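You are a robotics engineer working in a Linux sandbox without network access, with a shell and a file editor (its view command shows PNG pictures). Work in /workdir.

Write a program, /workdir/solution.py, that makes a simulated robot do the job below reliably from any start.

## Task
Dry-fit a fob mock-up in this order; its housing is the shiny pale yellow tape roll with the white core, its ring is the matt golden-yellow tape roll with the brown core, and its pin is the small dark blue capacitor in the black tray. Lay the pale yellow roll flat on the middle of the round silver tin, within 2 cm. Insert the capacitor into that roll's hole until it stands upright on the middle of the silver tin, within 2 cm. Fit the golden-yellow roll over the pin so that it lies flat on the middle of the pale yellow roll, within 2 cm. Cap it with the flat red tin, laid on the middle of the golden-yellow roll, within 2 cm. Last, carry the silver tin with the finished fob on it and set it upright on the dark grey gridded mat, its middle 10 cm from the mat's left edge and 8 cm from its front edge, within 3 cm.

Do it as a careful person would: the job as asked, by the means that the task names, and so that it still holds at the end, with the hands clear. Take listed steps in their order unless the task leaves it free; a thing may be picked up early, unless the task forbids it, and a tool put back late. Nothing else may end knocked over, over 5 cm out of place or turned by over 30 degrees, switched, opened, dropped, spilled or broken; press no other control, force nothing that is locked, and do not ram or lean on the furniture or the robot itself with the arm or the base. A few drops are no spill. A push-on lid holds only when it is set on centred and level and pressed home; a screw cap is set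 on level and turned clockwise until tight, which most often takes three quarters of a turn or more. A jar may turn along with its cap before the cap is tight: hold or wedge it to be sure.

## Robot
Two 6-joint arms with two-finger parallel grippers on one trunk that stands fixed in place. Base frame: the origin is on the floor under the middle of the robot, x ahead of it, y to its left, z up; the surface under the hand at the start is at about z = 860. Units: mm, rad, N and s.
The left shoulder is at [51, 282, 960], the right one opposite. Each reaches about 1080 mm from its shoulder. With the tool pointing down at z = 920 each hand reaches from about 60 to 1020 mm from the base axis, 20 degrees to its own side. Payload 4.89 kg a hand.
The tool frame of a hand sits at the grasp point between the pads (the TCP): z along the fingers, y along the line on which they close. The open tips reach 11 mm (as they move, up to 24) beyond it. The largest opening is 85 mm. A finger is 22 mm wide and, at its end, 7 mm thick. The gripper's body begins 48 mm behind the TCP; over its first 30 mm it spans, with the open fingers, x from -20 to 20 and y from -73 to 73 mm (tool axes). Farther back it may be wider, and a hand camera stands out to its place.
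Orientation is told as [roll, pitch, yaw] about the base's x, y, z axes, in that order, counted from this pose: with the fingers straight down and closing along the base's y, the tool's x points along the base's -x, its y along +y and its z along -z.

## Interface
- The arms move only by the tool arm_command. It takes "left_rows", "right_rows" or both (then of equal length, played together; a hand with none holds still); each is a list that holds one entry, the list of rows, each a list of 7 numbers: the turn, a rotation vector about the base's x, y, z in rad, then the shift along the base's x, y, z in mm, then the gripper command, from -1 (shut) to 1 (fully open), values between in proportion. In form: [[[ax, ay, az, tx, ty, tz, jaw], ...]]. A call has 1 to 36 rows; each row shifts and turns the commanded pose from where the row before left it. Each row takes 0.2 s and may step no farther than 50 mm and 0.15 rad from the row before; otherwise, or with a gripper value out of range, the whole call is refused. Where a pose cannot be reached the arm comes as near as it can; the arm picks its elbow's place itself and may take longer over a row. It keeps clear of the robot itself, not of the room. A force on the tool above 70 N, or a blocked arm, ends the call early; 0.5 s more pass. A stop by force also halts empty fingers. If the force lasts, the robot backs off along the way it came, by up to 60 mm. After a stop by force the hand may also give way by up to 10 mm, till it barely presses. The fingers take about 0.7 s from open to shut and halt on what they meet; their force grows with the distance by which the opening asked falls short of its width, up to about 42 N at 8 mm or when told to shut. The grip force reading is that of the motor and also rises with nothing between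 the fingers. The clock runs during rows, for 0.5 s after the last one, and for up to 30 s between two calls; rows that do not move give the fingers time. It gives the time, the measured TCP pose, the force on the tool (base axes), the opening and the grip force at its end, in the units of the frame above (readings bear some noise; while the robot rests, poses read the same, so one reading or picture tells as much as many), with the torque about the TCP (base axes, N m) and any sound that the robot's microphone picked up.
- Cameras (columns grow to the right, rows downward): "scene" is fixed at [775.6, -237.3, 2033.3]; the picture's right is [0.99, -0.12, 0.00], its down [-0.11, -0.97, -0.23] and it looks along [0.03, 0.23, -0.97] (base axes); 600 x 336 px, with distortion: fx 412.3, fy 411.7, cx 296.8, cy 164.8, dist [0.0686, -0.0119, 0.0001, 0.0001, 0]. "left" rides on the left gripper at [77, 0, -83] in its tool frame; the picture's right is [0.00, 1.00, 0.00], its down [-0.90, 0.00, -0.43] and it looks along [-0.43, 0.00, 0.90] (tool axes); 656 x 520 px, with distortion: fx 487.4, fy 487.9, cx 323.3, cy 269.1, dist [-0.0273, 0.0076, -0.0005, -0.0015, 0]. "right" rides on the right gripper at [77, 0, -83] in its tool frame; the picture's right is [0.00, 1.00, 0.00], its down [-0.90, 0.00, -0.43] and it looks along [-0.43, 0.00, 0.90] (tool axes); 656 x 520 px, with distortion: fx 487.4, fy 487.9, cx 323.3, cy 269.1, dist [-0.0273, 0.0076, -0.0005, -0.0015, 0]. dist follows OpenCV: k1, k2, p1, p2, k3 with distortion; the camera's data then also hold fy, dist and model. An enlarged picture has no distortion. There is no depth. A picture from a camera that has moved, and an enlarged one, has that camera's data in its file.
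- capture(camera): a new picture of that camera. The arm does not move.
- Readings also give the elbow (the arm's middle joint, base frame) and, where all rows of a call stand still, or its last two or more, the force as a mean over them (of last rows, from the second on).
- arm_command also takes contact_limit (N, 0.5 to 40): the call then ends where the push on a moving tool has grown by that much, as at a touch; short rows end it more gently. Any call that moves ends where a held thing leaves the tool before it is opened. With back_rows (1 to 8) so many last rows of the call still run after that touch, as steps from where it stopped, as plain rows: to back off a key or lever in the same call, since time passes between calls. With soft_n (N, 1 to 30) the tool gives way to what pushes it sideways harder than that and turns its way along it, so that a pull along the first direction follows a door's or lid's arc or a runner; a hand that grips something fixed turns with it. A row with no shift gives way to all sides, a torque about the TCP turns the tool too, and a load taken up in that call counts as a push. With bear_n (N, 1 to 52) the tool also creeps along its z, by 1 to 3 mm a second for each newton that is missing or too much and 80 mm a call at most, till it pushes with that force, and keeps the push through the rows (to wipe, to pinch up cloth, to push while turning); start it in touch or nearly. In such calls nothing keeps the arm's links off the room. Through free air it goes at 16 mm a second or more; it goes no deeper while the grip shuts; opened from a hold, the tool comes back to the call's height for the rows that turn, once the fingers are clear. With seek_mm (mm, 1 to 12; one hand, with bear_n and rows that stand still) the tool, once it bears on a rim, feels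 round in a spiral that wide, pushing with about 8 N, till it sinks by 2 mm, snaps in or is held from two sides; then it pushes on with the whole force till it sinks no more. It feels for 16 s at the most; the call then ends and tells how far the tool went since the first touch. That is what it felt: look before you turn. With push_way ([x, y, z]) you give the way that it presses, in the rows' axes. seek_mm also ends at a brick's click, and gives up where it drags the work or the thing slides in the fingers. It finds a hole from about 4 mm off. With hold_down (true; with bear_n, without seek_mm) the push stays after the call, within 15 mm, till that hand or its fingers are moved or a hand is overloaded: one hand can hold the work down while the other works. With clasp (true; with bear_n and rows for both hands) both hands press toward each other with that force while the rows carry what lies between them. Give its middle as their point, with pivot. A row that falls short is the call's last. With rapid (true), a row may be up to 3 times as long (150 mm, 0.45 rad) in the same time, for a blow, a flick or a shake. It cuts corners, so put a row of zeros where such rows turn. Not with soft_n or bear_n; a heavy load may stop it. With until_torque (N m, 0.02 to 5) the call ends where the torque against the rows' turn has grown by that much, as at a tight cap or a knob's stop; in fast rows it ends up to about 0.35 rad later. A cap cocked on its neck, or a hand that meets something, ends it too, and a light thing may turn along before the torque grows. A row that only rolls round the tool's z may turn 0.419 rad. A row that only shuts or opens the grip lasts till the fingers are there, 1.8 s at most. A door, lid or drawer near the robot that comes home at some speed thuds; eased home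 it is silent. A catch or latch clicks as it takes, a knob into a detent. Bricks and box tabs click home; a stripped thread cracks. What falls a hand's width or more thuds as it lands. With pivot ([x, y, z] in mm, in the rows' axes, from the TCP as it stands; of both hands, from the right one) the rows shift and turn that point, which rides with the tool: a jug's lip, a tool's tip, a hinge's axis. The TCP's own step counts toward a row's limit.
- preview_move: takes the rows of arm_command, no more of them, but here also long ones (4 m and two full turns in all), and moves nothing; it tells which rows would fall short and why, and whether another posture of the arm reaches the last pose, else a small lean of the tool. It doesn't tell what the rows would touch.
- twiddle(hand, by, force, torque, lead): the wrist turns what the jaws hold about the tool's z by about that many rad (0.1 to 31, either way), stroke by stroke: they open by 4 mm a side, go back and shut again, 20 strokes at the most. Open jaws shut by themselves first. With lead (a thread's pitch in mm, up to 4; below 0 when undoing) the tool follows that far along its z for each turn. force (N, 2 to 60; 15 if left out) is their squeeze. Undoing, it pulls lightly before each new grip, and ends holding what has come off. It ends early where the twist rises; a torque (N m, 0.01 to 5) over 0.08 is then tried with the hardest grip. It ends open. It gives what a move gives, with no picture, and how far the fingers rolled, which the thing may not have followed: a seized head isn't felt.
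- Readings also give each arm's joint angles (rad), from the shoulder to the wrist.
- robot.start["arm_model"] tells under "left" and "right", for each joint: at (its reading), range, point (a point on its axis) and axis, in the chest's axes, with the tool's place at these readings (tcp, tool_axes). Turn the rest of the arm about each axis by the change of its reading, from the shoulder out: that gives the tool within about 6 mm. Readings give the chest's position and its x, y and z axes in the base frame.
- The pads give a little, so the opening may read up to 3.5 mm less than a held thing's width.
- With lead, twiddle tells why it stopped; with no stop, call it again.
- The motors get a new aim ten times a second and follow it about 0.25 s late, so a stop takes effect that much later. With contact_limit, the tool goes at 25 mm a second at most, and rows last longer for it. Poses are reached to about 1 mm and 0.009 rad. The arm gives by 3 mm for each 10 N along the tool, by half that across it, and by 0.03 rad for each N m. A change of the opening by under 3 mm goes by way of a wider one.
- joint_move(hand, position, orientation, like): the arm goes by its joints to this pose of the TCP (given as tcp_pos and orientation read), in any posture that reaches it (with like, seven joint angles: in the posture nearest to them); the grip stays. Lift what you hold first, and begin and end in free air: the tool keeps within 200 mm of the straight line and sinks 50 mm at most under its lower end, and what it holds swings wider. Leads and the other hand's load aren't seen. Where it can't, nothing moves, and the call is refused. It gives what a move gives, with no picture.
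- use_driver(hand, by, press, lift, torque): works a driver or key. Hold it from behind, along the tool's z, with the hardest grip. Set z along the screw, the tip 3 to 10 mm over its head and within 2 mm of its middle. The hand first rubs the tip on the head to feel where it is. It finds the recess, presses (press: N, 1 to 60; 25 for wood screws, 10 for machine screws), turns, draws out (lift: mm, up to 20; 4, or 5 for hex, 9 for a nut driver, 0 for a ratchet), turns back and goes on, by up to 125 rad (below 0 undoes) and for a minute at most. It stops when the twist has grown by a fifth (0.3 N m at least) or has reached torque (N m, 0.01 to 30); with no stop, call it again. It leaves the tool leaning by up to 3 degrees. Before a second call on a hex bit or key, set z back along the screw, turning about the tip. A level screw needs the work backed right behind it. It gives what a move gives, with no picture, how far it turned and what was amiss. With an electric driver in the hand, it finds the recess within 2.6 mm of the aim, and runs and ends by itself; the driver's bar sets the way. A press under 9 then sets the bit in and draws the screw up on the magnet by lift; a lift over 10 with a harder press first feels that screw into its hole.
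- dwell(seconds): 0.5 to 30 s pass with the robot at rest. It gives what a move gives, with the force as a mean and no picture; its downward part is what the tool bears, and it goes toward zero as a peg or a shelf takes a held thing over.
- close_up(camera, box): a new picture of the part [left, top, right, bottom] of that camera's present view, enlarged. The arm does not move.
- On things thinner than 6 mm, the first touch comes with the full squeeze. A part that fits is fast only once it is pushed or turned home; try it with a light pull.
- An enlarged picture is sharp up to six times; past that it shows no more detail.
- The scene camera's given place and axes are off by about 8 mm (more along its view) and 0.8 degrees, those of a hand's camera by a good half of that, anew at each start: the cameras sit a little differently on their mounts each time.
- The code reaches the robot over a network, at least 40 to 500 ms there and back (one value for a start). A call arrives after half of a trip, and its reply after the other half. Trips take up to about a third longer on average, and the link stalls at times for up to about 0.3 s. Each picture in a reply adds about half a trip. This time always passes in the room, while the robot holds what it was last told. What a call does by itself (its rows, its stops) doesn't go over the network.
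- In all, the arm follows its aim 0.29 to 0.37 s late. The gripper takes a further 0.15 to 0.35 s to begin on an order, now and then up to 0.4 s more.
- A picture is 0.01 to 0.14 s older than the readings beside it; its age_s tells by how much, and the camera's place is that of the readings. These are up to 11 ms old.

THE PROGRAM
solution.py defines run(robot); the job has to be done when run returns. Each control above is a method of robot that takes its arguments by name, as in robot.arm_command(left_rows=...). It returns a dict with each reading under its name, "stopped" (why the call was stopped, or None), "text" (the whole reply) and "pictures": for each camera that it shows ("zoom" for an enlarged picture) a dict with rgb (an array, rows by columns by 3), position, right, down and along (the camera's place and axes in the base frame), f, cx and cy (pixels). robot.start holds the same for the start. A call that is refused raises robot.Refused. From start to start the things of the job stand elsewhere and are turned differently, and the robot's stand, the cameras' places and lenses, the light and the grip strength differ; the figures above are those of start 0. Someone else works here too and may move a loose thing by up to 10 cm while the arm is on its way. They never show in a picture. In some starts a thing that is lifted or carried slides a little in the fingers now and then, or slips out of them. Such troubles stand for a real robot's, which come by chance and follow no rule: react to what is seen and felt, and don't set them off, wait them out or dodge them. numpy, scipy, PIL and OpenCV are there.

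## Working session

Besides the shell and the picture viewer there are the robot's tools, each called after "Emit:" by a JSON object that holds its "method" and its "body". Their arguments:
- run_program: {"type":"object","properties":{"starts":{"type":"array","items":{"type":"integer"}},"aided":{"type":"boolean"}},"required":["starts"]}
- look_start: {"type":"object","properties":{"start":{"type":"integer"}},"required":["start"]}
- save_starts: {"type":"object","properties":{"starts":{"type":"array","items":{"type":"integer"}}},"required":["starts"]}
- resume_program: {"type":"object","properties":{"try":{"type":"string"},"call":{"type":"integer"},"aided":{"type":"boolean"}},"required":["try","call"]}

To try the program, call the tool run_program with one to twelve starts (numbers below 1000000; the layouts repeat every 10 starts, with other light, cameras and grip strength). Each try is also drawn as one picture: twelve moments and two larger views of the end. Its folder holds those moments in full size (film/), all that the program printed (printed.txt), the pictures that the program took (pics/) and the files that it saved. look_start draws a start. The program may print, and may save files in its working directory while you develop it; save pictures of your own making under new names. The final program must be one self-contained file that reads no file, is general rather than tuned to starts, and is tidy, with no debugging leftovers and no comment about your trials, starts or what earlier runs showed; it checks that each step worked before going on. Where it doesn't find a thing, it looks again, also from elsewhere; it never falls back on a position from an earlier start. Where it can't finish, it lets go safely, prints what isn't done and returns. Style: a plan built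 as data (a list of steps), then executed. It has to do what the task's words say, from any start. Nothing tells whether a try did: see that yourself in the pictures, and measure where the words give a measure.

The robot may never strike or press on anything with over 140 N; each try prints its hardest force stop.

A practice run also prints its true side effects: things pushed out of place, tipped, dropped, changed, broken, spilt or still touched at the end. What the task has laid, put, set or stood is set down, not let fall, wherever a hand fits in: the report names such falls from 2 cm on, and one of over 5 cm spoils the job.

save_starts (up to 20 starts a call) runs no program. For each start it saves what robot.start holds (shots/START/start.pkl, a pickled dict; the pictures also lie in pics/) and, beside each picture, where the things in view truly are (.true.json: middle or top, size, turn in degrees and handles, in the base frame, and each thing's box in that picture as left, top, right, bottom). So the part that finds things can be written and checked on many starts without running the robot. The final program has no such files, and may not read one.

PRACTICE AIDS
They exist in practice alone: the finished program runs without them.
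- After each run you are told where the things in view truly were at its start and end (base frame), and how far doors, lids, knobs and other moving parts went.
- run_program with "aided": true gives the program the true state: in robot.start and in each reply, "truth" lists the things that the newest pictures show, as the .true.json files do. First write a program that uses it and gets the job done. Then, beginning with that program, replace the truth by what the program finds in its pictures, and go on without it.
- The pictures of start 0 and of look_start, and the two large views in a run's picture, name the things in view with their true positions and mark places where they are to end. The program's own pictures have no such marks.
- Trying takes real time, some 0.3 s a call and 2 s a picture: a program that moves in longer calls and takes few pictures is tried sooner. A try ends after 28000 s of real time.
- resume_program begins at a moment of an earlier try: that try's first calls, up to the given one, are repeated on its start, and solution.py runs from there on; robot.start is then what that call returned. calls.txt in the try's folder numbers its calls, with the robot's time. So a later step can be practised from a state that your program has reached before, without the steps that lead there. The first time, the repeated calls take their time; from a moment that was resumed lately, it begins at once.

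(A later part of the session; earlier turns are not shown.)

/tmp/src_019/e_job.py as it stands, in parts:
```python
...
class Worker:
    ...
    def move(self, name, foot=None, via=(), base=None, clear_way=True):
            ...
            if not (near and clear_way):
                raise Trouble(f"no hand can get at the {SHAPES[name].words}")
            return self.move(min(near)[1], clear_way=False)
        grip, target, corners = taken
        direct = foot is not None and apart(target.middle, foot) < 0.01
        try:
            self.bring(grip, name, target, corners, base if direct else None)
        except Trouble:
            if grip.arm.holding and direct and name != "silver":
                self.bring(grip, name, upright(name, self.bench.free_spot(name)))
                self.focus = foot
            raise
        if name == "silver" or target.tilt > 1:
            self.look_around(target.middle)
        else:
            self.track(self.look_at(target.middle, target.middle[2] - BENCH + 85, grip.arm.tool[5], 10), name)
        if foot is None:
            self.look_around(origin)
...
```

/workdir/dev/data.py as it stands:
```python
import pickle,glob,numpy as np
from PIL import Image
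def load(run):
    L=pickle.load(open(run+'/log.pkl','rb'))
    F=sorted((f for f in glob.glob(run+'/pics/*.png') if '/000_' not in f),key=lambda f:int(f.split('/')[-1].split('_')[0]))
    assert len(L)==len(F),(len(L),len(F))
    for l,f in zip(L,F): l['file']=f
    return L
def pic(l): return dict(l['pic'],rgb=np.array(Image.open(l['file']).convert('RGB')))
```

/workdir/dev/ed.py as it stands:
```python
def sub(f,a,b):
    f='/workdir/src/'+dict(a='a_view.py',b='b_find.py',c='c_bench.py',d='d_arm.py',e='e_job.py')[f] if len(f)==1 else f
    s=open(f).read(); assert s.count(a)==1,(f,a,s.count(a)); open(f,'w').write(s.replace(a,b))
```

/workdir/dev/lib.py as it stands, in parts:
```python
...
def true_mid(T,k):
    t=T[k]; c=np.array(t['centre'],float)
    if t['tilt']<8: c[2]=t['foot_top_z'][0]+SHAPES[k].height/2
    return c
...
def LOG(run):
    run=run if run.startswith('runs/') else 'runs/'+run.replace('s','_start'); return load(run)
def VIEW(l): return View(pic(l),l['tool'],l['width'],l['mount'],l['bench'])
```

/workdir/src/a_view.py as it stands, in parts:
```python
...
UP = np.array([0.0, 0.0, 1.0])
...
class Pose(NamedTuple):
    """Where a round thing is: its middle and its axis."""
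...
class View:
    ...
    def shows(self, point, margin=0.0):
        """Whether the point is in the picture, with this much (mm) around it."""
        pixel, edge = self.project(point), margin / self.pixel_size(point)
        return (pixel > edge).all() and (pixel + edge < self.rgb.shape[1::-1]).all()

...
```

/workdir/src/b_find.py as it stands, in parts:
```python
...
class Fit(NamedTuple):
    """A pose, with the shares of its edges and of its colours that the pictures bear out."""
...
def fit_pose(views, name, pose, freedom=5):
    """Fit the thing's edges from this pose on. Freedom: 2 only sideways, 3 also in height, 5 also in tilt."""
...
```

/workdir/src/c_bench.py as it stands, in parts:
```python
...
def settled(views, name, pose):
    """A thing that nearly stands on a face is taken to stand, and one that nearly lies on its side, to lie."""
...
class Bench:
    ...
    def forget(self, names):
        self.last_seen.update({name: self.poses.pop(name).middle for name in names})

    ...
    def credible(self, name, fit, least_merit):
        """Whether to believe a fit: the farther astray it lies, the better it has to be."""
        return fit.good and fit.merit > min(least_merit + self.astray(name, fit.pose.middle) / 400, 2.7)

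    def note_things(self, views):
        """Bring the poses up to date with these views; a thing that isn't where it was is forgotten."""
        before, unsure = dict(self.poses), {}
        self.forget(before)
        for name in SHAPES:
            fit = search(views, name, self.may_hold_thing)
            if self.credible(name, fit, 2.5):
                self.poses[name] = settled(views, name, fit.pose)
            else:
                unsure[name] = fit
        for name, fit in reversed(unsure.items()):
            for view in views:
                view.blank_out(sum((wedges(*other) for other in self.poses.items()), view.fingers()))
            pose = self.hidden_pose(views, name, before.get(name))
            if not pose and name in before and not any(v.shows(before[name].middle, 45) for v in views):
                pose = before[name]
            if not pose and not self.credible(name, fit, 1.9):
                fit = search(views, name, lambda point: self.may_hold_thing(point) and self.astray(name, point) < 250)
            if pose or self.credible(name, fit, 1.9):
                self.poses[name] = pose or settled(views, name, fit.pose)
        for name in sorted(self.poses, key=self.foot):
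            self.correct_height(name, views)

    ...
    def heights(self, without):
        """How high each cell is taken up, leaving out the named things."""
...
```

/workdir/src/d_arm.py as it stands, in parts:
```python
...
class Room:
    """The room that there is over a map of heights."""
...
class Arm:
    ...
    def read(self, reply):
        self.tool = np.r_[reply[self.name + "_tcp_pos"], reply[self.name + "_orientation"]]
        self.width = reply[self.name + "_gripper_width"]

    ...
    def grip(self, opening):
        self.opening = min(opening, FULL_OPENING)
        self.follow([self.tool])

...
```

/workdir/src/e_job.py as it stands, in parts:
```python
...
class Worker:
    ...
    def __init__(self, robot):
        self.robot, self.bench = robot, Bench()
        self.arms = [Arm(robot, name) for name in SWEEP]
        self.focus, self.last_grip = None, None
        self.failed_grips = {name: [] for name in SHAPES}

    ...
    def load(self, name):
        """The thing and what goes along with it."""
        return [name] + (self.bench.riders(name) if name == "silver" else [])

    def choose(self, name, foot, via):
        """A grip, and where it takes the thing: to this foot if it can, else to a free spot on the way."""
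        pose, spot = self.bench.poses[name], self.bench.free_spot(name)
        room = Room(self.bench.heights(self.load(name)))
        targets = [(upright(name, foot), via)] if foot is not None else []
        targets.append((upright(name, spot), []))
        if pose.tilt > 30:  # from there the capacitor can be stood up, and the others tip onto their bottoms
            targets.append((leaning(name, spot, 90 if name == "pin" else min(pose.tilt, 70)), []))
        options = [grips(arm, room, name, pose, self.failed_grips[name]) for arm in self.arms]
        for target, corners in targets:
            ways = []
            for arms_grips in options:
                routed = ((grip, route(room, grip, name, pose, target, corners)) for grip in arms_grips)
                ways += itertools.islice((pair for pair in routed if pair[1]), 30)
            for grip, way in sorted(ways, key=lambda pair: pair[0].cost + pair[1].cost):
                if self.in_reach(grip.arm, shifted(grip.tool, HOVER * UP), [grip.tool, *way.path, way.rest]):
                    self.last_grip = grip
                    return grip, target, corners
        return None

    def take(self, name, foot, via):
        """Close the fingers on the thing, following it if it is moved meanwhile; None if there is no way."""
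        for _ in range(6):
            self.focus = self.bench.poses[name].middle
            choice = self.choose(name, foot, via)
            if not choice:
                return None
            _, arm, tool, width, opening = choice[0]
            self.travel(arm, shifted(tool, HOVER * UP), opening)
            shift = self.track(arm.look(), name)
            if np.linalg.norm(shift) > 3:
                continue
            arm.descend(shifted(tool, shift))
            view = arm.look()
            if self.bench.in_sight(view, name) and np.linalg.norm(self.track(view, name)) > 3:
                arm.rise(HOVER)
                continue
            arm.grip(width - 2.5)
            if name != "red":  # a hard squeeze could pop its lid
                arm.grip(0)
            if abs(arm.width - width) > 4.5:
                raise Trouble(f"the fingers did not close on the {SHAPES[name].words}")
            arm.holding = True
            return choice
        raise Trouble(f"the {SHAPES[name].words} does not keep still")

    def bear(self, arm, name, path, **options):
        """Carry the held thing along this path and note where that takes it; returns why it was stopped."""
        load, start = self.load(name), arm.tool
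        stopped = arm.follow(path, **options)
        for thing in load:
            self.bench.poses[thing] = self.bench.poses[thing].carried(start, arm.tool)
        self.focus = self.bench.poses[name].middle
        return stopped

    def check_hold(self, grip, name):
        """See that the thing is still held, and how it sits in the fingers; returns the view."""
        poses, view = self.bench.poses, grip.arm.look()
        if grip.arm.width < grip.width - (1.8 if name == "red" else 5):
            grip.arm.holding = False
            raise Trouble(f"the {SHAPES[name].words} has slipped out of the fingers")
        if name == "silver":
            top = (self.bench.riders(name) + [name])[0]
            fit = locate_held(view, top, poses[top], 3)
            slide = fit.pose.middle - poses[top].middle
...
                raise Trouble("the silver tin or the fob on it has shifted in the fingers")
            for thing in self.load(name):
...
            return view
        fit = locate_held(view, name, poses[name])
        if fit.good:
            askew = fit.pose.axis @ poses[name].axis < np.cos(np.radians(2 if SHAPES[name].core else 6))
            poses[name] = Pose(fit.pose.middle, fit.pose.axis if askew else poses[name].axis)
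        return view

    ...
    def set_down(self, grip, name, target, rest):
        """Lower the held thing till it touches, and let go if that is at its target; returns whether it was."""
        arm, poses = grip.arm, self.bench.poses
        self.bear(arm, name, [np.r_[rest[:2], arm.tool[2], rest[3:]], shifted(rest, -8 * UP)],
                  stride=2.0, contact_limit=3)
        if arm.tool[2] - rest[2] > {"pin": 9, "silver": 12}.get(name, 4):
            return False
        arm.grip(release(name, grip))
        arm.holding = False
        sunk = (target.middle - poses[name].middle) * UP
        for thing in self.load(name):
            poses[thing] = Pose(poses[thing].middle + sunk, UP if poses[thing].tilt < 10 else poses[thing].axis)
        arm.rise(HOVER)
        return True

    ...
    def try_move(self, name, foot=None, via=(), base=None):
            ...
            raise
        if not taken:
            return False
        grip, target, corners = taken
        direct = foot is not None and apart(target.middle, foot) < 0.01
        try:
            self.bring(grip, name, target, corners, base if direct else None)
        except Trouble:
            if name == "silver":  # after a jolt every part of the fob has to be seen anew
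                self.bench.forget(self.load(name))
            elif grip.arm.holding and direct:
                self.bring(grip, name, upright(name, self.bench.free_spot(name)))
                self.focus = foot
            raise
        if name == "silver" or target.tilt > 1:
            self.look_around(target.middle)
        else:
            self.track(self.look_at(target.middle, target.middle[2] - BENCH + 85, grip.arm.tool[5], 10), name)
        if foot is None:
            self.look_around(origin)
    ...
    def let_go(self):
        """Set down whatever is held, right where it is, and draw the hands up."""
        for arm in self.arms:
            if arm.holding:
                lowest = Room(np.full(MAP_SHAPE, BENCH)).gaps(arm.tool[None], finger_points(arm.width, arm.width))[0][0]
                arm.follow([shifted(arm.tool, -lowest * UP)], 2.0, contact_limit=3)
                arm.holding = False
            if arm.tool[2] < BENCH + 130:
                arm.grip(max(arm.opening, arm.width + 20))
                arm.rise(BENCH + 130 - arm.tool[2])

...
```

Emit:
{"method": "run_program", "body": {"starts": [48,50,51,53,54,56], "aided": true}}

```text
start 48: the program ran to its end; ended at 284 s after 179 calls; force stops 0; side effects: none; picture: runs/027_start48/film.png
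truly, at the start (base frame, mm): heat tape roll middle [562.0, -305.0, 870.0], turned -14.0 degrees; alcohol pad tin middle [647.0, -102.0, 871.0], turned 109.0 degrees; capacitor middle [670.0, 230.0, 879.0], turned -90.0 degrees; insulating tape middle [662.0, -441.0, 869.0], turned -103.0 degrees; flux tin middle [650.0, -340.0, 864.0], turned -90.0 degrees; gridded bench mat middle [994.0, -137.0, 861.0], turned -90.0 degrees; flux tin lid middle [650.0, -340.0, 867.0], turned -90.0 degrees; antistatic tray middle [670.0, 230.0, 871.0], turned -90.0 degrees; supply lead plug middle [838.0, 200.0, 863.0], turned -90.0 degrees
truly, at the end (base frame, mm): heat tape roll middle [851.0, 63.0, 895.0], turned -10.0 degrees; alcohol pad tin middle [851.0, 63.0, 873.0], turned 114.0 degrees; insulating tape middle [853.0, 61.0, 914.0], turned -100.0 degrees; flux tin middle [852.0, 61.0, 928.0], turned -86.0 degrees; gridded bench mat middle [994.0, -137.0, 861.0], turned -90.0 degrees; antistatic tray middle [670.0, 230.0, 871.0], turned -90.0 degrees
truly, parts that move: disc hub turns from 0 (shut) to 360 (open) degrees: -0 at the start, -0 to -0 on the way, -0 at the end; lens sled slides from 0 (shut) to 11 (open) mm: 0 at the start, 0 to 0 on the way, 0 at the end; fan push switch slides from 0 (shut) to 3 (open) mm: -0 at the start, -0 to -0 on the way, -0 at the end; reset lever turns from 0 (shut) to 22 (open) degrees: -0 at the start, -0 to -0 on the way, -0 at the end; fan rotor turns from 0 (shut) to 360 (open) degrees: 0 at the start, 0 to 0 on the way, 0 at the end
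FAULT red 0.55
Trouble: the red tin has slipped out of the fingers
All steps are done.

start 50: the program ran to its end; ended at 522 s after 322 calls; force stops 0; side effects: none; picture: runs/027_start50/film.png
truly, at the start (base frame, mm): heat tape roll middle [757.0, 125.0, 870.0], turned -82.0 degrees; alcohol pad tin middle [713.0, 26.0, 871.0], turned -83.0 degrees; capacitor middle [720.0, 280.0, 879.0], turned -90.0 degrees; insulating tape middle [620.0, -93.0, 869.0], turned 167.0 degrees; flux tin middle [700.0, -290.0, 864.0], turned -90.0 degrees; gridded bench mat middle [1044.0, -87.0, 861.0], turned -90.0 degrees; antistatic tray middle [720.0, 280.0, 871.0], turned -90.0 degrees; flux tin lid middle [700.0, -290.0, 867.0], turned -90.0 degrees; antistatic brush middle [840.0, 470.0, 868.0], turned 0.0 degrees; supply lead plug middle [888.0, 250.0, 863.0], turned -90.0 degrees; cleaning cloth middle [669.0, 618.0, 861.0], its own corners [[582.0, 693.0, 861.0], [594.0, 536.0, 861.0], [750.0, 545.0, 861.0], [739.0, 702.0, 861.0]], 100% lying open; blue audio board middle [885.0, 532.0, 865.0], turned -98.0 degrees; supply lead middle [967.0, 349.0, 863.0]; card adapter middle [942.0, -204.0, 909.0], turned -88.0 degrees; card loader board middle [940.0, -213.0, 882.0], turned -88.0 degrees; disc hub middle [970.0, -203.0, 919.0], turned to -0.0 degrees (shut 0.0, open 360.0)
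truly, at the end (base frame, mm): heat tape roll middle [900.0, 113.0, 895.0], turned -75.0 degrees; alcohol pad tin middle [899.0, 112.0, 873.0], turned -59.0 degrees; insulating tape middle [900.0, 114.0, 914.0], turned -173.0 degrees; flux tin middle [900.0, 113.0, 928.0], turned -69.0 degrees; gridded bench mat middle [1044.0, -87.0, 861.0], turned -90.0 degrees; antistatic tray middle [720.0, 280.0, 871.0], turned -90.0 degrees; cleaning cloth middle [669.0, 618.0, 861.0], its own corners [[582.0, 693.0, 861.0], [594.0, 536.0, 861.0], [750.0, 545.0, 861.0], [739.0, 702.0, 861.0]], 100% lying open
truly, parts that move: disc hub turns from 0 (shut) to 360 (open) degrees: -0 at the start, -0 to -0 on the way, -0 at the end; reset lever turns from 0 (shut) to 22 (open) degrees: -0 at the start, -0 to -0 on the way, -0 at the end; fan rotor turns from 0 (shut) to 360 (open) degrees: 0 at the start, 0 to 0 on the way, 0 at the end; fan push switch slides from 0 (shut) to 3 (open) mm: -0 at the start, -0 to -0 on the way, -0 at the end
FAULT pale 0.83
Trouble: the pale yellow roll has slipped out of the fingers
All steps are done.

start 51: the program ran to its end; ended at 314 s after 169 calls; force stops 0; side effects: insulating tape tipped; picture: runs/027_start51/film.png
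truly, at the start (base frame, mm): heat tape roll middle [565.0, -156.0, 870.0], turned -150.0 degrees; alcohol pad tin middle [673.0, 64.0, 871.0], turned 13.0 degrees; capacitor middle [670.0, 280.0, 879.0], turned -90.0 degrees; insulating tape middle [549.0, -54.0, 869.0], turned -105.0 degrees; flux tin middle [650.0, -290.0, 864.0], turned -90.0 degrees; gridded bench mat middle [994.0, -87.0, 861.0], turned -90.0 degrees; antistatic tray middle [670.0, 280.0, 871.0], turned -90.0 degrees; flux tin lid middle [650.0, -290.0, 867.0], turned -90.0 degrees; supply lead plug middle [838.0, 250.0, 863.0], turned -90.0 degrees; card adapter middle [892.0, -204.0, 909.0], turned -88.0 degrees
truly, at the end (base frame, mm): heat tape roll middle [853.0, 114.0, 895.0], turned -130.0 degrees; alcohol pad tin middle [853.0, 112.0, 873.0], turned 33.0 degrees; insulating tape middle [852.0, 113.0, 914.0], turned -24.0 degrees; flux tin middle [854.0, 114.0, 928.0], turned -70.0 degrees; gridded bench mat middle [994.0, -87.0, 861.0], turned -90.0 degrees; antistatic tray middle [670.0, 280.0, 871.0], turned -90.0 degrees; fine screwdriver middle [771.0, -526.0, 865.0], turned 92.0 degrees
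truly, parts that move: disc hub turns from 0 (shut) to 360 (open) degrees: -0 at the start, -0 to -0 on the way, -0 at the end; reset lever turns from 0 (shut) to 22 (open) degrees: -0 at the start, -0 to -0 on the way, -0 at the end; fan rotor turns from 0 (shut) to 360 (open) degrees: 0 at the start, 0 to 0 on the way, 0 at the end; voltage dial turns from 0 (shut) to 240 (open) degrees: 0 at the start, 0 to 0 on the way, 0 at the end; fan push switch slides from 0 (shut) to 3 (open) mm: -0 at the start, -0 to -0 on the way, -0 at the end
FAULT gold 0.82
Trouble: the golden-yellow roll has slipped out of the fingers
All steps are done.

start 53: the program ran to its end; ended at 342 s after 168 calls; force stops 0; side effects: none; picture: runs/027_start53/film.png
truly, at the start (base frame, mm): heat tape roll middle [592.0, 90.0, 870.0], turned 63.0 degrees; alcohol pad tin middle [726.0, -16.0, 871.0], turned 90.0 degrees; capacitor middle [720.0, 230.0, 879.0], turned -90.0 degrees; insulating tape middle [697.0, -438.0, 869.0], turned 117.0 degrees; flux tin middle [700.0, -340.0, 864.0], turned -90.0 degrees; gridded bench mat middle [1044.0, -137.0, 861.0], turned -90.0 degrees; flux tin lid middle [700.0, -340.0, 867.0], turned -90.0 degrees; antistatic tray middle [720.0, 230.0, 871.0], turned -90.0 degrees; supply lead plug middle [888.0, 200.0, 863.0], turned -90.0 degrees
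truly, at the end (base frame, mm): heat tape roll middle [900.0, 64.0, 895.0], turned 88.0 degrees; alcohol pad tin middle [900.0, 65.0, 873.0], turned 115.0 degrees; insulating tape middle [899.0, 67.0, 914.0], turned 142.0 degrees; flux tin middle [898.0, 68.0, 928.0], turned -65.0 degrees; gridded bench mat middle [1044.0, -137.0, 861.0], turned -90.0 degrees; cleaning cloth middle [668.0, 568.0, 861.0], its own corners [[582.0, 643.0, 861.0], [594.0, 486.0, 861.0], [750.0, 495.0, 861.0], [739.0, 652.0, 861.0]], 100% lying open; antistatic tray middle [720.0, 230.0, 871.0], turned -90.0 degrees
truly, parts that move: disc hub turns from 0 (shut) to 360 (open) degrees: -0 at the start, -0 to -0 on the way, -0 at the end; reset lever turns from 0 (shut) to 22 (open) degrees: -0 at the start, -0 to -0 on the way, -0 at the end; fan rotor turns from 0 (shut) to 360 (open) degrees: 0 at the start, 0 to 0 on the way, 0 at the end; voltage dial turns from 0 (shut) to 240 (open) degrees: 0 at the start, 0 to 0 on the way, 0 at the end; fan push switch slides from 0 (shut) to 3 (open) mm: -0 at the start, -0 to -0 on the way, -0 at the end
FAULT pale 0.79
Trouble: the pale yellow roll has slipped out of the fingers
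All steps are done.

start 54: the program ran to its end; ended at 359 s after 179 calls; force stops 0; side effects: none; picture: runs/027_start54/film.png
truly, at the start (base frame, mm): heat tape roll middle [732.0, -265.0, 870.0], turned 156.0 degrees; alcohol pad tin middle [724.0, 29.0, 871.0], turned 129.0 degrees; capacitor middle [720.0, 230.0, 879.0], turned -90.0 degrees; insulating tape middle [608.0, -140.0, 869.0], turned 16.0 degrees; flux tin middle [700.0, -340.0, 864.0], turned -90.0 degrees; gridded bench mat middle [1044.0, -137.0, 861.0], turned -90.0 degrees; antistatic tray middle [720.0, 230.0, 871.0], turned -90.0 degrees; flux tin lid middle [700.0, -340.0, 867.0], turned -90.0 degrees; antistatic brush middle [840.0, 420.0, 868.0], turned 0.0 degrees; supply lead plug middle [888.0, 200.0, 863.0], turned -90.0 degrees; cleaning cloth middle [668.0, 568.0, 861.0], its own corners [[582.0, 643.0, 861.0], [594.0, 486.0, 861.0], [750.0, 495.0, 861.0], [739.0, 652.0, 861.0]], 100% lying open; supply lead middle [967.0, 299.0, 863.0]; card adapter middle [942.0, -254.0, 909.0], turned -88.0 degrees
truly, at the end (base frame, mm): heat tape roll middle [901.0, 62.0, 895.0], turned -170.0 degrees; alcohol pad tin middle [902.0, 64.0, 873.0], turned 164.0 degrees; insulating tape middle [900.0, 63.0, 914.0], turned 50.0 degrees; flux tin middle [901.0, 63.0, 928.0], turned -76.0 degrees; gridded bench mat middle [1044.0, -137.0, 861.0], turned -90.0 degrees; cleaning cloth middle [668.0, 568.0, 861.0], its own corners [[582.0, 643.0, 861.0], [594.0, 486.0, 861.0], [750.0, 495.0, 861.0], [739.0, 652.0, 861.0]], 100% lying open; antistatic tray middle [720.0, 230.0, 871.0], turned -90.0 degrees
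truly, parts that move: reset lever turns from 0 (shut) to 22 (open) degrees: -0 at the start, -0 to -0 on the way, -0 at the end; fan push switch slides from 0 (shut) to 3 (open) mm: -0 at the start, -0 to -0 on the way, -0 at the end; fan rotor turns from 0 (shut) to 360 (open) degrees: 0 at the start, 0 to 0 on the way, 0 at the end
FAULT red 0.52
Trouble: the red tin has slipped out of the fingers
All steps are done.

start 56: the program ran to its end; ended at 370 s after 220 calls; force stops 0; side effects: none; picture: runs/027_start56/film.png
truly, at the start (base frame, mm): heat tape roll middle [773.0, -190.0, 870.0], turned -74.0 degrees; alcohol pad tin middle [715.0, 77.0, 871.0], turned -136.0 degrees; capacitor middle [720.0, 280.0, 879.0], turned -90.0 degrees; insulating tape middle [584.0, -204.0, 869.0], turned -129.0 degrees; flux tin middle [700.0, -290.0, 864.0], turned -90.0 degrees; gridded bench mat middle [1044.0, -87.0, 861.0], turned -90.0 degrees; flux tin lid middle [700.0, -290.0, 867.0], turned -90.0 degrees; antistatic tray middle [720.0, 280.0, 871.0], turned -90.0 degrees
truly, at the end (base frame, mm): heat tape roll middle [901.0, 115.0, 895.0], turned -39.0 degrees; alcohol pad tin middle [901.0, 113.0, 873.0], turned -100.0 degrees; insulating tape middle [901.0, 116.0, 914.0], turned -93.0 degrees; flux tin middle [901.0, 116.0, 928.0], turned -54.0 degrees; gridded bench mat middle [1044.0, -87.0, 861.0], turned -90.0 degrees; antistatic tray middle [720.0, 280.0, 871.0], turned -90.0 degrees
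truly, parts that move: disc hub turns from 0 (shut) to 360 (open) degrees: -0 at the start, -0 to -0 on the way, -0 at the end; reset lever turns from 0 (shut) to 22 (open) degrees: -0 at the start, -0 to -0 on the way, -0 at the end; fan rotor turns from 0 (shut) to 360 (open) degrees: 0 at the start, 0 to 0 on the way, 0 at the end; fan push switch slides from 0 (shut) to 3 (open) mm: -0 at the start, -0 to -0 on the way, -0 at the end
FAULT pin 0.71
Trouble: the capacitor has slipped out of the fingers
All steps are done.
```

```bash
cd /workdir && bash dev/story.sh 027s50 027s56 | cut -c1-150
```

```text
== 027s50
  seen@7
  pale left cost 1 [757 124 883] [0 0 0]  -> [712 25 893 ] t0 @7
FAULT pale 0.83 @10
Trouble: the pale yellow roll has slipped out of the fingers @11
  seen@14 pale (722, 67, 885, 34) gold LOST (620, -93, 869, 0)
  pale left cost 20 [723 74 894] [ 0 36 78]  -> [713 24 893 ] t0 @14
  pin left cost 2 [719 279 905] [0 0 0]  -> [714 24 895] t0 @19
  seen@27 pin OFF [726, 36, 872, 0] true (713, 25, 898, 0)
  pin None @27
  pale left cost 1 [714 24 906] [0 0 0]  -> [730 -68 870] t0 @27
  seen@35 pin (729, -15, 868, 90) gold LOST (620, -93, 869, 0)
  pin left cost 147 [730 -16 888] [ 0 0 -58]  -> [616 4 867] t90 @35
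  seen@42 pin (620, 4, 868, 90)
  seen@45 pin (620, 4, 868, 90)
  pale left cost 4 [729 -68 883] [ 0 0 -30]  -> [713 27 893 ] t0 @45
  pin left cost 81 [617 3 888] [ 0 0 -3]  -> [622 76 867] t90 @50
  seen@57 pin (619, 77, 868, 90)
  pin left cost 115 [610 75 888] [ 0 -30 2]  -> [622 150 872] t0 @57
  pin left cost 0 [621 149 901] [0 0 0]  -> [715 28 895] t0 @62
  gold left cost 2 [620 -93 881] [0 0 0]  -> [715 28 912] t0 @67
  red right cost 3 [ 699 -290 886] [0 0 0]  -> [714 28 926] t0 @72
  silver left cost -140 [717 36 879] [ 0 66 66]  -> [900 112 873] t0 @78
  seen@98
All steps are done. @98
== 027s56
  seen@7
  pale right cost 4 [ 772 -189 883] [0 0 0]  -> [715 76 893 ] t0 @7
  pin left cost 3 [720 279 905] [0 0 0]  -> [717 78 895] t0 @12
FAULT pin 0.71 @15
Trouble: the capacitor has slipped out of the fingers @16
  seen@19 pin (802, 115, 868, 90)
  pin left cost 87 [801 112 888] [ 0 0 57]  -> [756 -16 867] t90 @19
  seen@27 pin (752, -14, 868, 90)
  pin right cost 120 [744 -14 888] [ 0 -30 2]  -> [680 -28 872] t0 @27
  pin right cost 0 [680 -27 901] [0 0 0]  -> [718 77 895] t0 @32
  gold right cost 3 [ 583 -203 881] [0 0 0]  -> [718 78 912] t0 @37
  red right cost 4 [ 699 -289 886] [0 0 0]  -> [718 78 926] t0 @42
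  silver left cost -138 [722 83 879] [ 0 66 48]  -> [900 112 873] t0 @49
  seen@69
All steps are done. @69
```

```bash
cd /workdir && awk '/look 27$/{p=1} p{print} /KNOWN/{if(p)exit}' runs/027_start50/out.txt | grep " pin" | cut -c1-100; python3 - <<'EOF'
exec(open('/workdir/dev/lib.py').read())
L=LOG('027s50'); T=L[27]['truth']; V=[VIEW(l) for l in L[20:28]]; p=Pose(np.array([714,24.5,895.5]))
S=[v for v in V if v.shows(p.middle)]; print(len(S),fit_pose(S,'pin',p,2),[round(fit_pose([v],'pin',p,2).merit,2) for v in S])
V=[VIEW(l) for l in L[12:15]]; p=Pose(true_mid(L[14]['truth'],'gold')); print([v.shows(p.middle,45) for v in V],fit_pose(V,'gold',p,2))
EOF
```

```text
       search pin () [726.4  36.9 876.5] t9 e0.93 c0.77
       fit_pose pin (3,) [726.1  36.5 875.8] t0 e0.49 c0.20
5 Fit(pose=Pose(middle=array([712.82,  24.33, 895.5 ]), axis=array([0., 0., 1.])), edges=np.float64(0.7449147909730509), colours=np.float64(0.7728410667402128)) [np.float64(0.16), np.float64(2.73), np.float64(1.92), np.float64(1.15), np.float64(1.67)]
[np.True_, np.False_, np.False_] Fit(pose=Pose(middle=array([620.08, -93.85, 869.5 ]), axis=array([0., 0., 1.])), edges=np.float64(0.9107766750385146), colours=np.float64(0.8217742814877929))
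```

```bash
cd /workdir && python3 - <<'EOF'
exec(open('dev/ed.py').read())
sub('c','''            if self.credible(name, fit, 2.5):
''','''            same = fit_pose(views, name, before[name], 2) if name in before else Fit(None)
            if same.good and (fit.merit < same.merit or settled(views, name, fit.pose).axis @ same.pose.axis > 0.999):
                self.poses[name] = same.pose
            elif self.credible(name, fit, 2.5):
''')
sub('e','''            if name == "silver":  # after a jolt every part of the fob has to be seen anew
                self.bench.forget(self.load(name))
            elif grip.arm.holding and direct:
''','''            if grip.arm.holding and direct and name != "silver":
''')
sub('e','self.focus, self.last_grip = None, None','self.focus, self.last_grip, self.carried = None, None, []')
sub('e','''            arm.holding = True
''','''            arm.holding, self.carried = True, self.load(name)
''')
sub('e','''        load, start = self.load(name), arm.tool
''','''        start = arm.tool
''')
sub('e','for thing in load:','for thing in self.carried:')
sub('e','''            for thing in self.load(name):
                poses[thing] = Pose(poses[thing].middle + slide''','''            for thing in self.carried:
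                poses[thing] = Pose(poses[thing].middle + slide''')
sub('e','''        arm.holding = False
        sunk = (target.middle - poses[name].middle) * UP
        for thing in self.load(name):
            poses[thing] = Pose(poses[thing].middle + sunk, UP if poses[thing].tilt < 10 else poses[thing].axis)
''','''        sunk = (target.middle - poses[name].middle) * UP
        for thing in self.carried:
            poses[thing] = Pose(poses[thing].middle + sunk, UP if poses[thing].tilt < 10 else poses[thing].axis)
        arm.holding, self.carried = False, []
''')
sub('e','''            room = Room(self.bench.heights(self.load(name)))
            held''','''            room = Room(self.bench.heights(self.carried))
            held''')
sub('e','''        """Set down whatever is held, right where it is, and draw the hands up."""
''','''        """Set down whatever is held, right where it is, and draw the hands up; it has to be found anew."""
        self.bench.forget(self.carried)
        self.carried = []
''')
EOF
cat src/e_job.py | sed -n 1,260p
```

```text
# ---------------------------------------------------------------------------- looking and handling

# Overlapping views of the bench within reach, for each hand: x, y, height over the bench, yaw in degrees.
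SWEEP = {"right": [(580, -420, 255, 0), (700, -330, 180, 70), (580, -170, 255, 0), (700, -200, 160, -70)],
         "left": [(620, 300, 240, 0), (700, 230, 180, -70), (580, 30, 255, 0), (700, 100, 160, 70)]}


class Worker:
    """Both arms at the bench; one of them works at a time."""

    def __init__(self, robot):
        self.robot, self.bench = robot, Bench()
        self.arms = [Arm(robot, name) for name in SWEEP]
        self.focus, self.last_grip, self.carried = None, None, []
        self.failed_grips = {name: [] for name in SHAPES}

    def way_to(self, arm, tool):
        """A clear path for the empty hand to this tool pose."""
        points = np.concatenate([finger_points(0, FULL_OPENING), HAND_BODY])
        return Room(self.bench.heights([])).arch(arm.side, [arm.tool, tool], points, BENCH + 40, 15, 40.0)

    def in_reach(self, arm, tool, onward=()):
        """Whether the arm can go to this tool pose and on through others, once the other arm has made way."""
        path = np.array([*self.way_to(arm, tool), *onward])
        path = path[np.linspace(0, len(path) - 1, min(len(path), 36)).round().astype(int)]
        rows = {a.name + "_rows": [a.rows(path if a is arm else [a.home] * len(path))] for a in self.arms}
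        try:
            return "fall short" not in self.robot.preview_move(**rows)["text"]
        except self.robot.Refused:
            return False

    def travel(self, arm, tool, opening=FULL_OPENING):
        """Bring the empty hand to this tool pose, with the other one out of its way."""
        others = [(other, other.home) for other in self.arms if other is not arm and apart(other.tool, other.home) > 10]
        arm.opening = opening
        for mover, end in others + [(arm, tool)]:
            path = self.way_to(mover, end)
            mover.go([*path, path[-1]])

    def look_at(self, point, height, yaw=0.0, past=-30.0):
        """A view of the point, from as near to it as either arm comes."""
        wanted = np.r_[point[:2] + past * heading(yaw)[:2], BENCH + height, 0, 0, yaw]
        for back, arm in itertools.product(range(0, 600, 20), sorted(self.arms, key=lambda a: apart(a.tool, point))):
            tool = shifted(wanted, back * unit((arm.home[:3] - point) * [1, 1, 0]))
            if strain(arm.side, tool[None])[0] > 5 and self.in_reach(arm, tool):
                self.travel(arm, tool)
                return arm.look()
        raise Trouble("no arm can look there")

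    def look_around(self, point):
        """See anew what lies near this point, from three sides."""
        views = [self.look_at(point, 160, yaw, past) for yaw, past in ((-1.1, -40), (1.1, -40), (0, 35))]
        self.bench.note_fixtures(views)
        self.bench.note_things(views)

    def sweep(self, wanted):
        """Look over the whole bench, from other places too if need be, till the wanted things are found."""
        seen = {arm: [] for arm in self.arms}
        for offset in ((0, 0, 0), (70, 40, 30), (-60, -60, -20)):
            views, calibrated = [], True
            for arm in self.arms:
                for x, y, height, yaw in SWEEP[arm.name]:
                    self.travel(arm, shifted(np.array([x, y, BENCH + height, 0, 0, np.radians(yaw)]), offset))
                    views.append(arm.look())
                    seen[arm].append(views[-1])
                calibrated &= arm.mount.any() or arm.calibrate(seen[arm])
            if calibrated:
                self.bench.note_fixtures(views)
                self.bench.note_things(views)
                if self.bench.mat and all(name in self.bench.poses for name in wanted):
                    return True
        return False

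    def find(self, name):
        """Look for a thing where it was last seen, then at the silver tin, and then all over the bench."""
        for lead in (name, "silver"):
            if name not in self.bench.poses and lead in self.bench.last_seen:
                self.look_around(self.bench.last_seen[lead])
        if name not in self.bench.poses and not self.sweep([name]):
            raise Lost(f"the {SHAPES[name].words} is not to be found")

    def track(self, view, name):
        """Note where the thing now is, by what lies uppermost on it; returns how it has shifted."""
        top = (self.bench.riders(name) + [name])[0] if name == "silver" else name
        pose = locate(view, top, self.bench.poses[top])
        if not pose:
            raise Trouble(f"the {SHAPES[top].words} is not seen where it should be")
        shift = pose.middle - self.bench.poses[top].middle
        self.bench.shift(top, shift)
        self.focus = pose.middle
        if name == "pin" and np.linalg.norm(shift) > 15:  # one view doesn't tell what it now stands on
            raise Trouble("the capacitor has been moved")
        return shift

    def load(self, name):
        """The thing and what goes along with it."""
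        return [name] + (self.bench.riders(name) if name == "silver" else [])

    def choose(self, name, foot, via):
        """A grip, and where it takes the thing: to this foot if it can, else to a free spot on the way."""
        pose, spot = self.bench.poses[name], self.bench.free_spot(name)
        room = Room(self.bench.heights(self.load(name)))
        targets = [(upright(name, foot), via)] if foot is not None else []
        targets.append((upright(name, spot), []))
        if pose.tilt > 30:  # from there the capacitor can be stood up, and the others tip onto their bottoms
            targets.append((leaning(name, spot, 90 if name == "pin" else min(pose.tilt, 70)), []))
        options = [grips(arm, room, name, pose, self.failed_grips[name]) for arm in self.arms]
        for target, corners in targets:
            ways = []
            for arms_grips in options:
                routed = ((grip, route(room, grip, name, pose, target, corners)) for grip in arms_grips)
                ways += itertools.islice((pair for pair in routed if pair[1]), 30)
            for grip, way in sorted(ways, key=lambda pair: pair[0].cost + pair[1].cost):
                if self.in_reach(grip.arm, shifted(grip.tool, HOVER * UP), [grip.tool, *way.path, way.rest]):
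                    self.last_grip = grip
                    return grip, target, corners
        return None

    def take(self, name, foot, via):
        """Close the fingers on the thing, following it if it is moved meanwhile; None if there is no way."""
        for _ in range(6):
            self.focus = self.bench.poses[name].middle
            choice = self.choose(name, foot, via)
            if not choice:
                return None
            _, arm, tool, width, opening = choice[0]
            self.travel(arm, shifted(tool, HOVER * UP), opening)
            shift = self.track(arm.look(), name)
            if np.linalg.norm(shift) > 3:
                continue
            arm.descend(shifted(tool, shift))
            view = arm.look()
            if self.bench.in_sight(view, name) and np.linalg.norm(self.track(view, name)) > 3:
                arm.rise(HOVER)
                continue
            arm.grip(width - 2.5)
            if name != "red":  # a hard squeeze could pop its lid
                arm.grip(0)
            if abs(arm.width - width) > 4.5:
                raise Trouble(f"the fingers did not close on the {SHAPES[name].words}")
            arm.holding, self.carried = True, self.load(name)
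            return choice
        raise Trouble(f"the {SHAPES[name].words} does not keep still")

    def bear(self, arm, name, path, **options):
        """Carry the held thing along this path and note where that takes it; returns why it was stopped."""
        start = arm.tool
        stopped = arm.follow(path, **options)
        for thing in self.carried:
            self.bench.poses[thing] = self.bench.poses[thing].carried(start, arm.tool)
        self.focus = self.bench.poses[name].middle
        return stopped

    def check_hold(self, grip, name):
        """See that the thing is still held, and how it sits in the fingers; returns the view."""
        poses, view = self.bench.poses, grip.arm.look()
        if grip.arm.width < grip.width - (1.8 if name == "red" else 5):
            grip.arm.holding = False
            raise Trouble(f"the {SHAPES[name].words} has slipped out of the fingers")
        if name == "silver":
            top = (self.bench.riders(name) + [name])[0]
            fit = locate_held(view, top, poses[top], 3)
            slide = fit.pose.middle - poses[top].middle
            if grip.arm.width < grip.width - 3 or not fit.good or np.linalg.norm(slide) > 11:
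                raise Trouble("the silver tin or the fob on it has shifted in the fingers")
            for thing in self.carried:
                poses[thing] = Pose(poses[thing].middle + slide, poses[thing].axis)
            return view
        fit = locate_held(view, name, poses[name])
        if fit.good:
            askew = fit.pose.axis @ poses[name].axis < np.cos(np.radians(2 if SHAPES[name].core else 6))
            poses[name] = Pose(fit.pose.middle, fit.pose.axis if askew else poses[name].axis)
        return view

    def check_base(self, view, name, base):
        """See, past the held thing, whether its base is still there; returns how that has shifted."""
        poses = self.bench.poses
        view.blank_out(view.fingers() + [skin(name, poses[name], 3.0)])
        fit = fit_pose([view], base, poses[base], 2)
        coloured = fit.colours > 0.3 or base == "silver"  # the tin mirrors what is held over it
        if coloured and fit.edges > 0.5 and apart(fit.pose.middle, poses[base].middle) < 3:
            return np.zeros(3)
        held = poses.pop(name)
        try:
            return self.track(view, base)
        finally:
            poses[name] = held

    def carry(self, grip, name, path):
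        """Carry the held thing along this path, watching the hold; returns the last view."""
        for leg in path[:, None] if name == "silver" else (path,) if len(path) < 3 else (path[:1], path[1:]):
            stopped = self.bear(grip.arm, name, leg, stride=12.0 if len(leg) < 3 else 24.0)
            view = self.check_hold(grip, name)
            if stopped:
                raise Trouble(f"the {SHAPES[name].words} was stopped on its way: {stopped}")
        return view

    def set_down(self, grip, name, target, rest):
        """Lower the held thing till it touches, and let go if that is at its target; returns whether it was."""
        arm, poses = grip.arm, self.bench.poses
        self.bear(arm, name, [np.r_[rest[:2], arm.tool[2], rest[3:]], shifted(rest, -8 * UP)],
                  stride=2.0, contact_limit=3)
        if arm.tool[2] - rest[2] > {"pin": 9, "silver": 12}.get(name, 4):
            return False
        arm.grip(release(name, grip))
        sunk = (target.middle - poses[name].middle) * UP
        for thing in self.carried:
            poses[thing] = Pose(poses[thing].middle + sunk, UP if poses[thing].tilt < 10 else poses[thing].axis)
        arm.holding, self.carried = False, []
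        arm.rise(HOVER)
        return True

    def bring(self, grip, name, target, via=(), base=None):
        """Carry the held thing to its target, following the base under that if it is moved, and set it down."""
        arm, view = grip.arm, None
        for _ in range(10):
            room = Room(self.bench.heights(self.carried))
            held = self.bench.poses[name]
            way = route(room, grip._replace(tool=arm.tool), name, held, target, () if view else via, slack=3.5)
            if not way:
                raise Trouble(f"the {SHAPES[name].words} cannot be brought to its place in this grip")
            off = abs(arm.tool - way.path[-1])
            if view and off[:3].max() < 3 and off[3:].max() < 0.1:
                shift = self.check_base(view, name, base) if base else np.zeros(3)
                target = Pose(target.middle + shift, target.axis)
                if np.linalg.norm(shift) > 3:
                    continue
                if self.set_down(grip, name, target, way.rest):
                    return
            view = self.carry(grip, name, way.path)
        raise Trouble(f"the {SHAPES[name].words} does not go down into its place")

    def try_move(self, name, foot=None, via=(), base=None):
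        """Set the thing upright with its foot here, over its base; else take it a stage nearer to that.

        With no foot given it is set aside on a free spot. Returns whether a hand could get at it.
        """
        origin = self.bench.poses[name].middle
        try:
            taken = self.take(name, foot, via)
        except Trouble:
            self.failed_grips[name].append(self.last_grip)
            raise
        if not taken:
            return False
        grip, target, corners = taken
        direct = foot is not None and apart(target.middle, foot) < 0.01
        try:
            self.bring(grip, name, target, corners, base if direct else None)
        except Trouble:
            if grip.arm.holding and direct and name != "silver":
                self.bring(grip, name, upright(name, self.bench.free_spot(name)))
                self.focus = foot
            raise
        if name == "silver" or target.tilt > 1:
            self.look_around(target.middle)
        else:
            self.track(self.look_at(target.middle, target.middle[2] - BENCH + 85, grip.arm.tool[5], 10), name)
```

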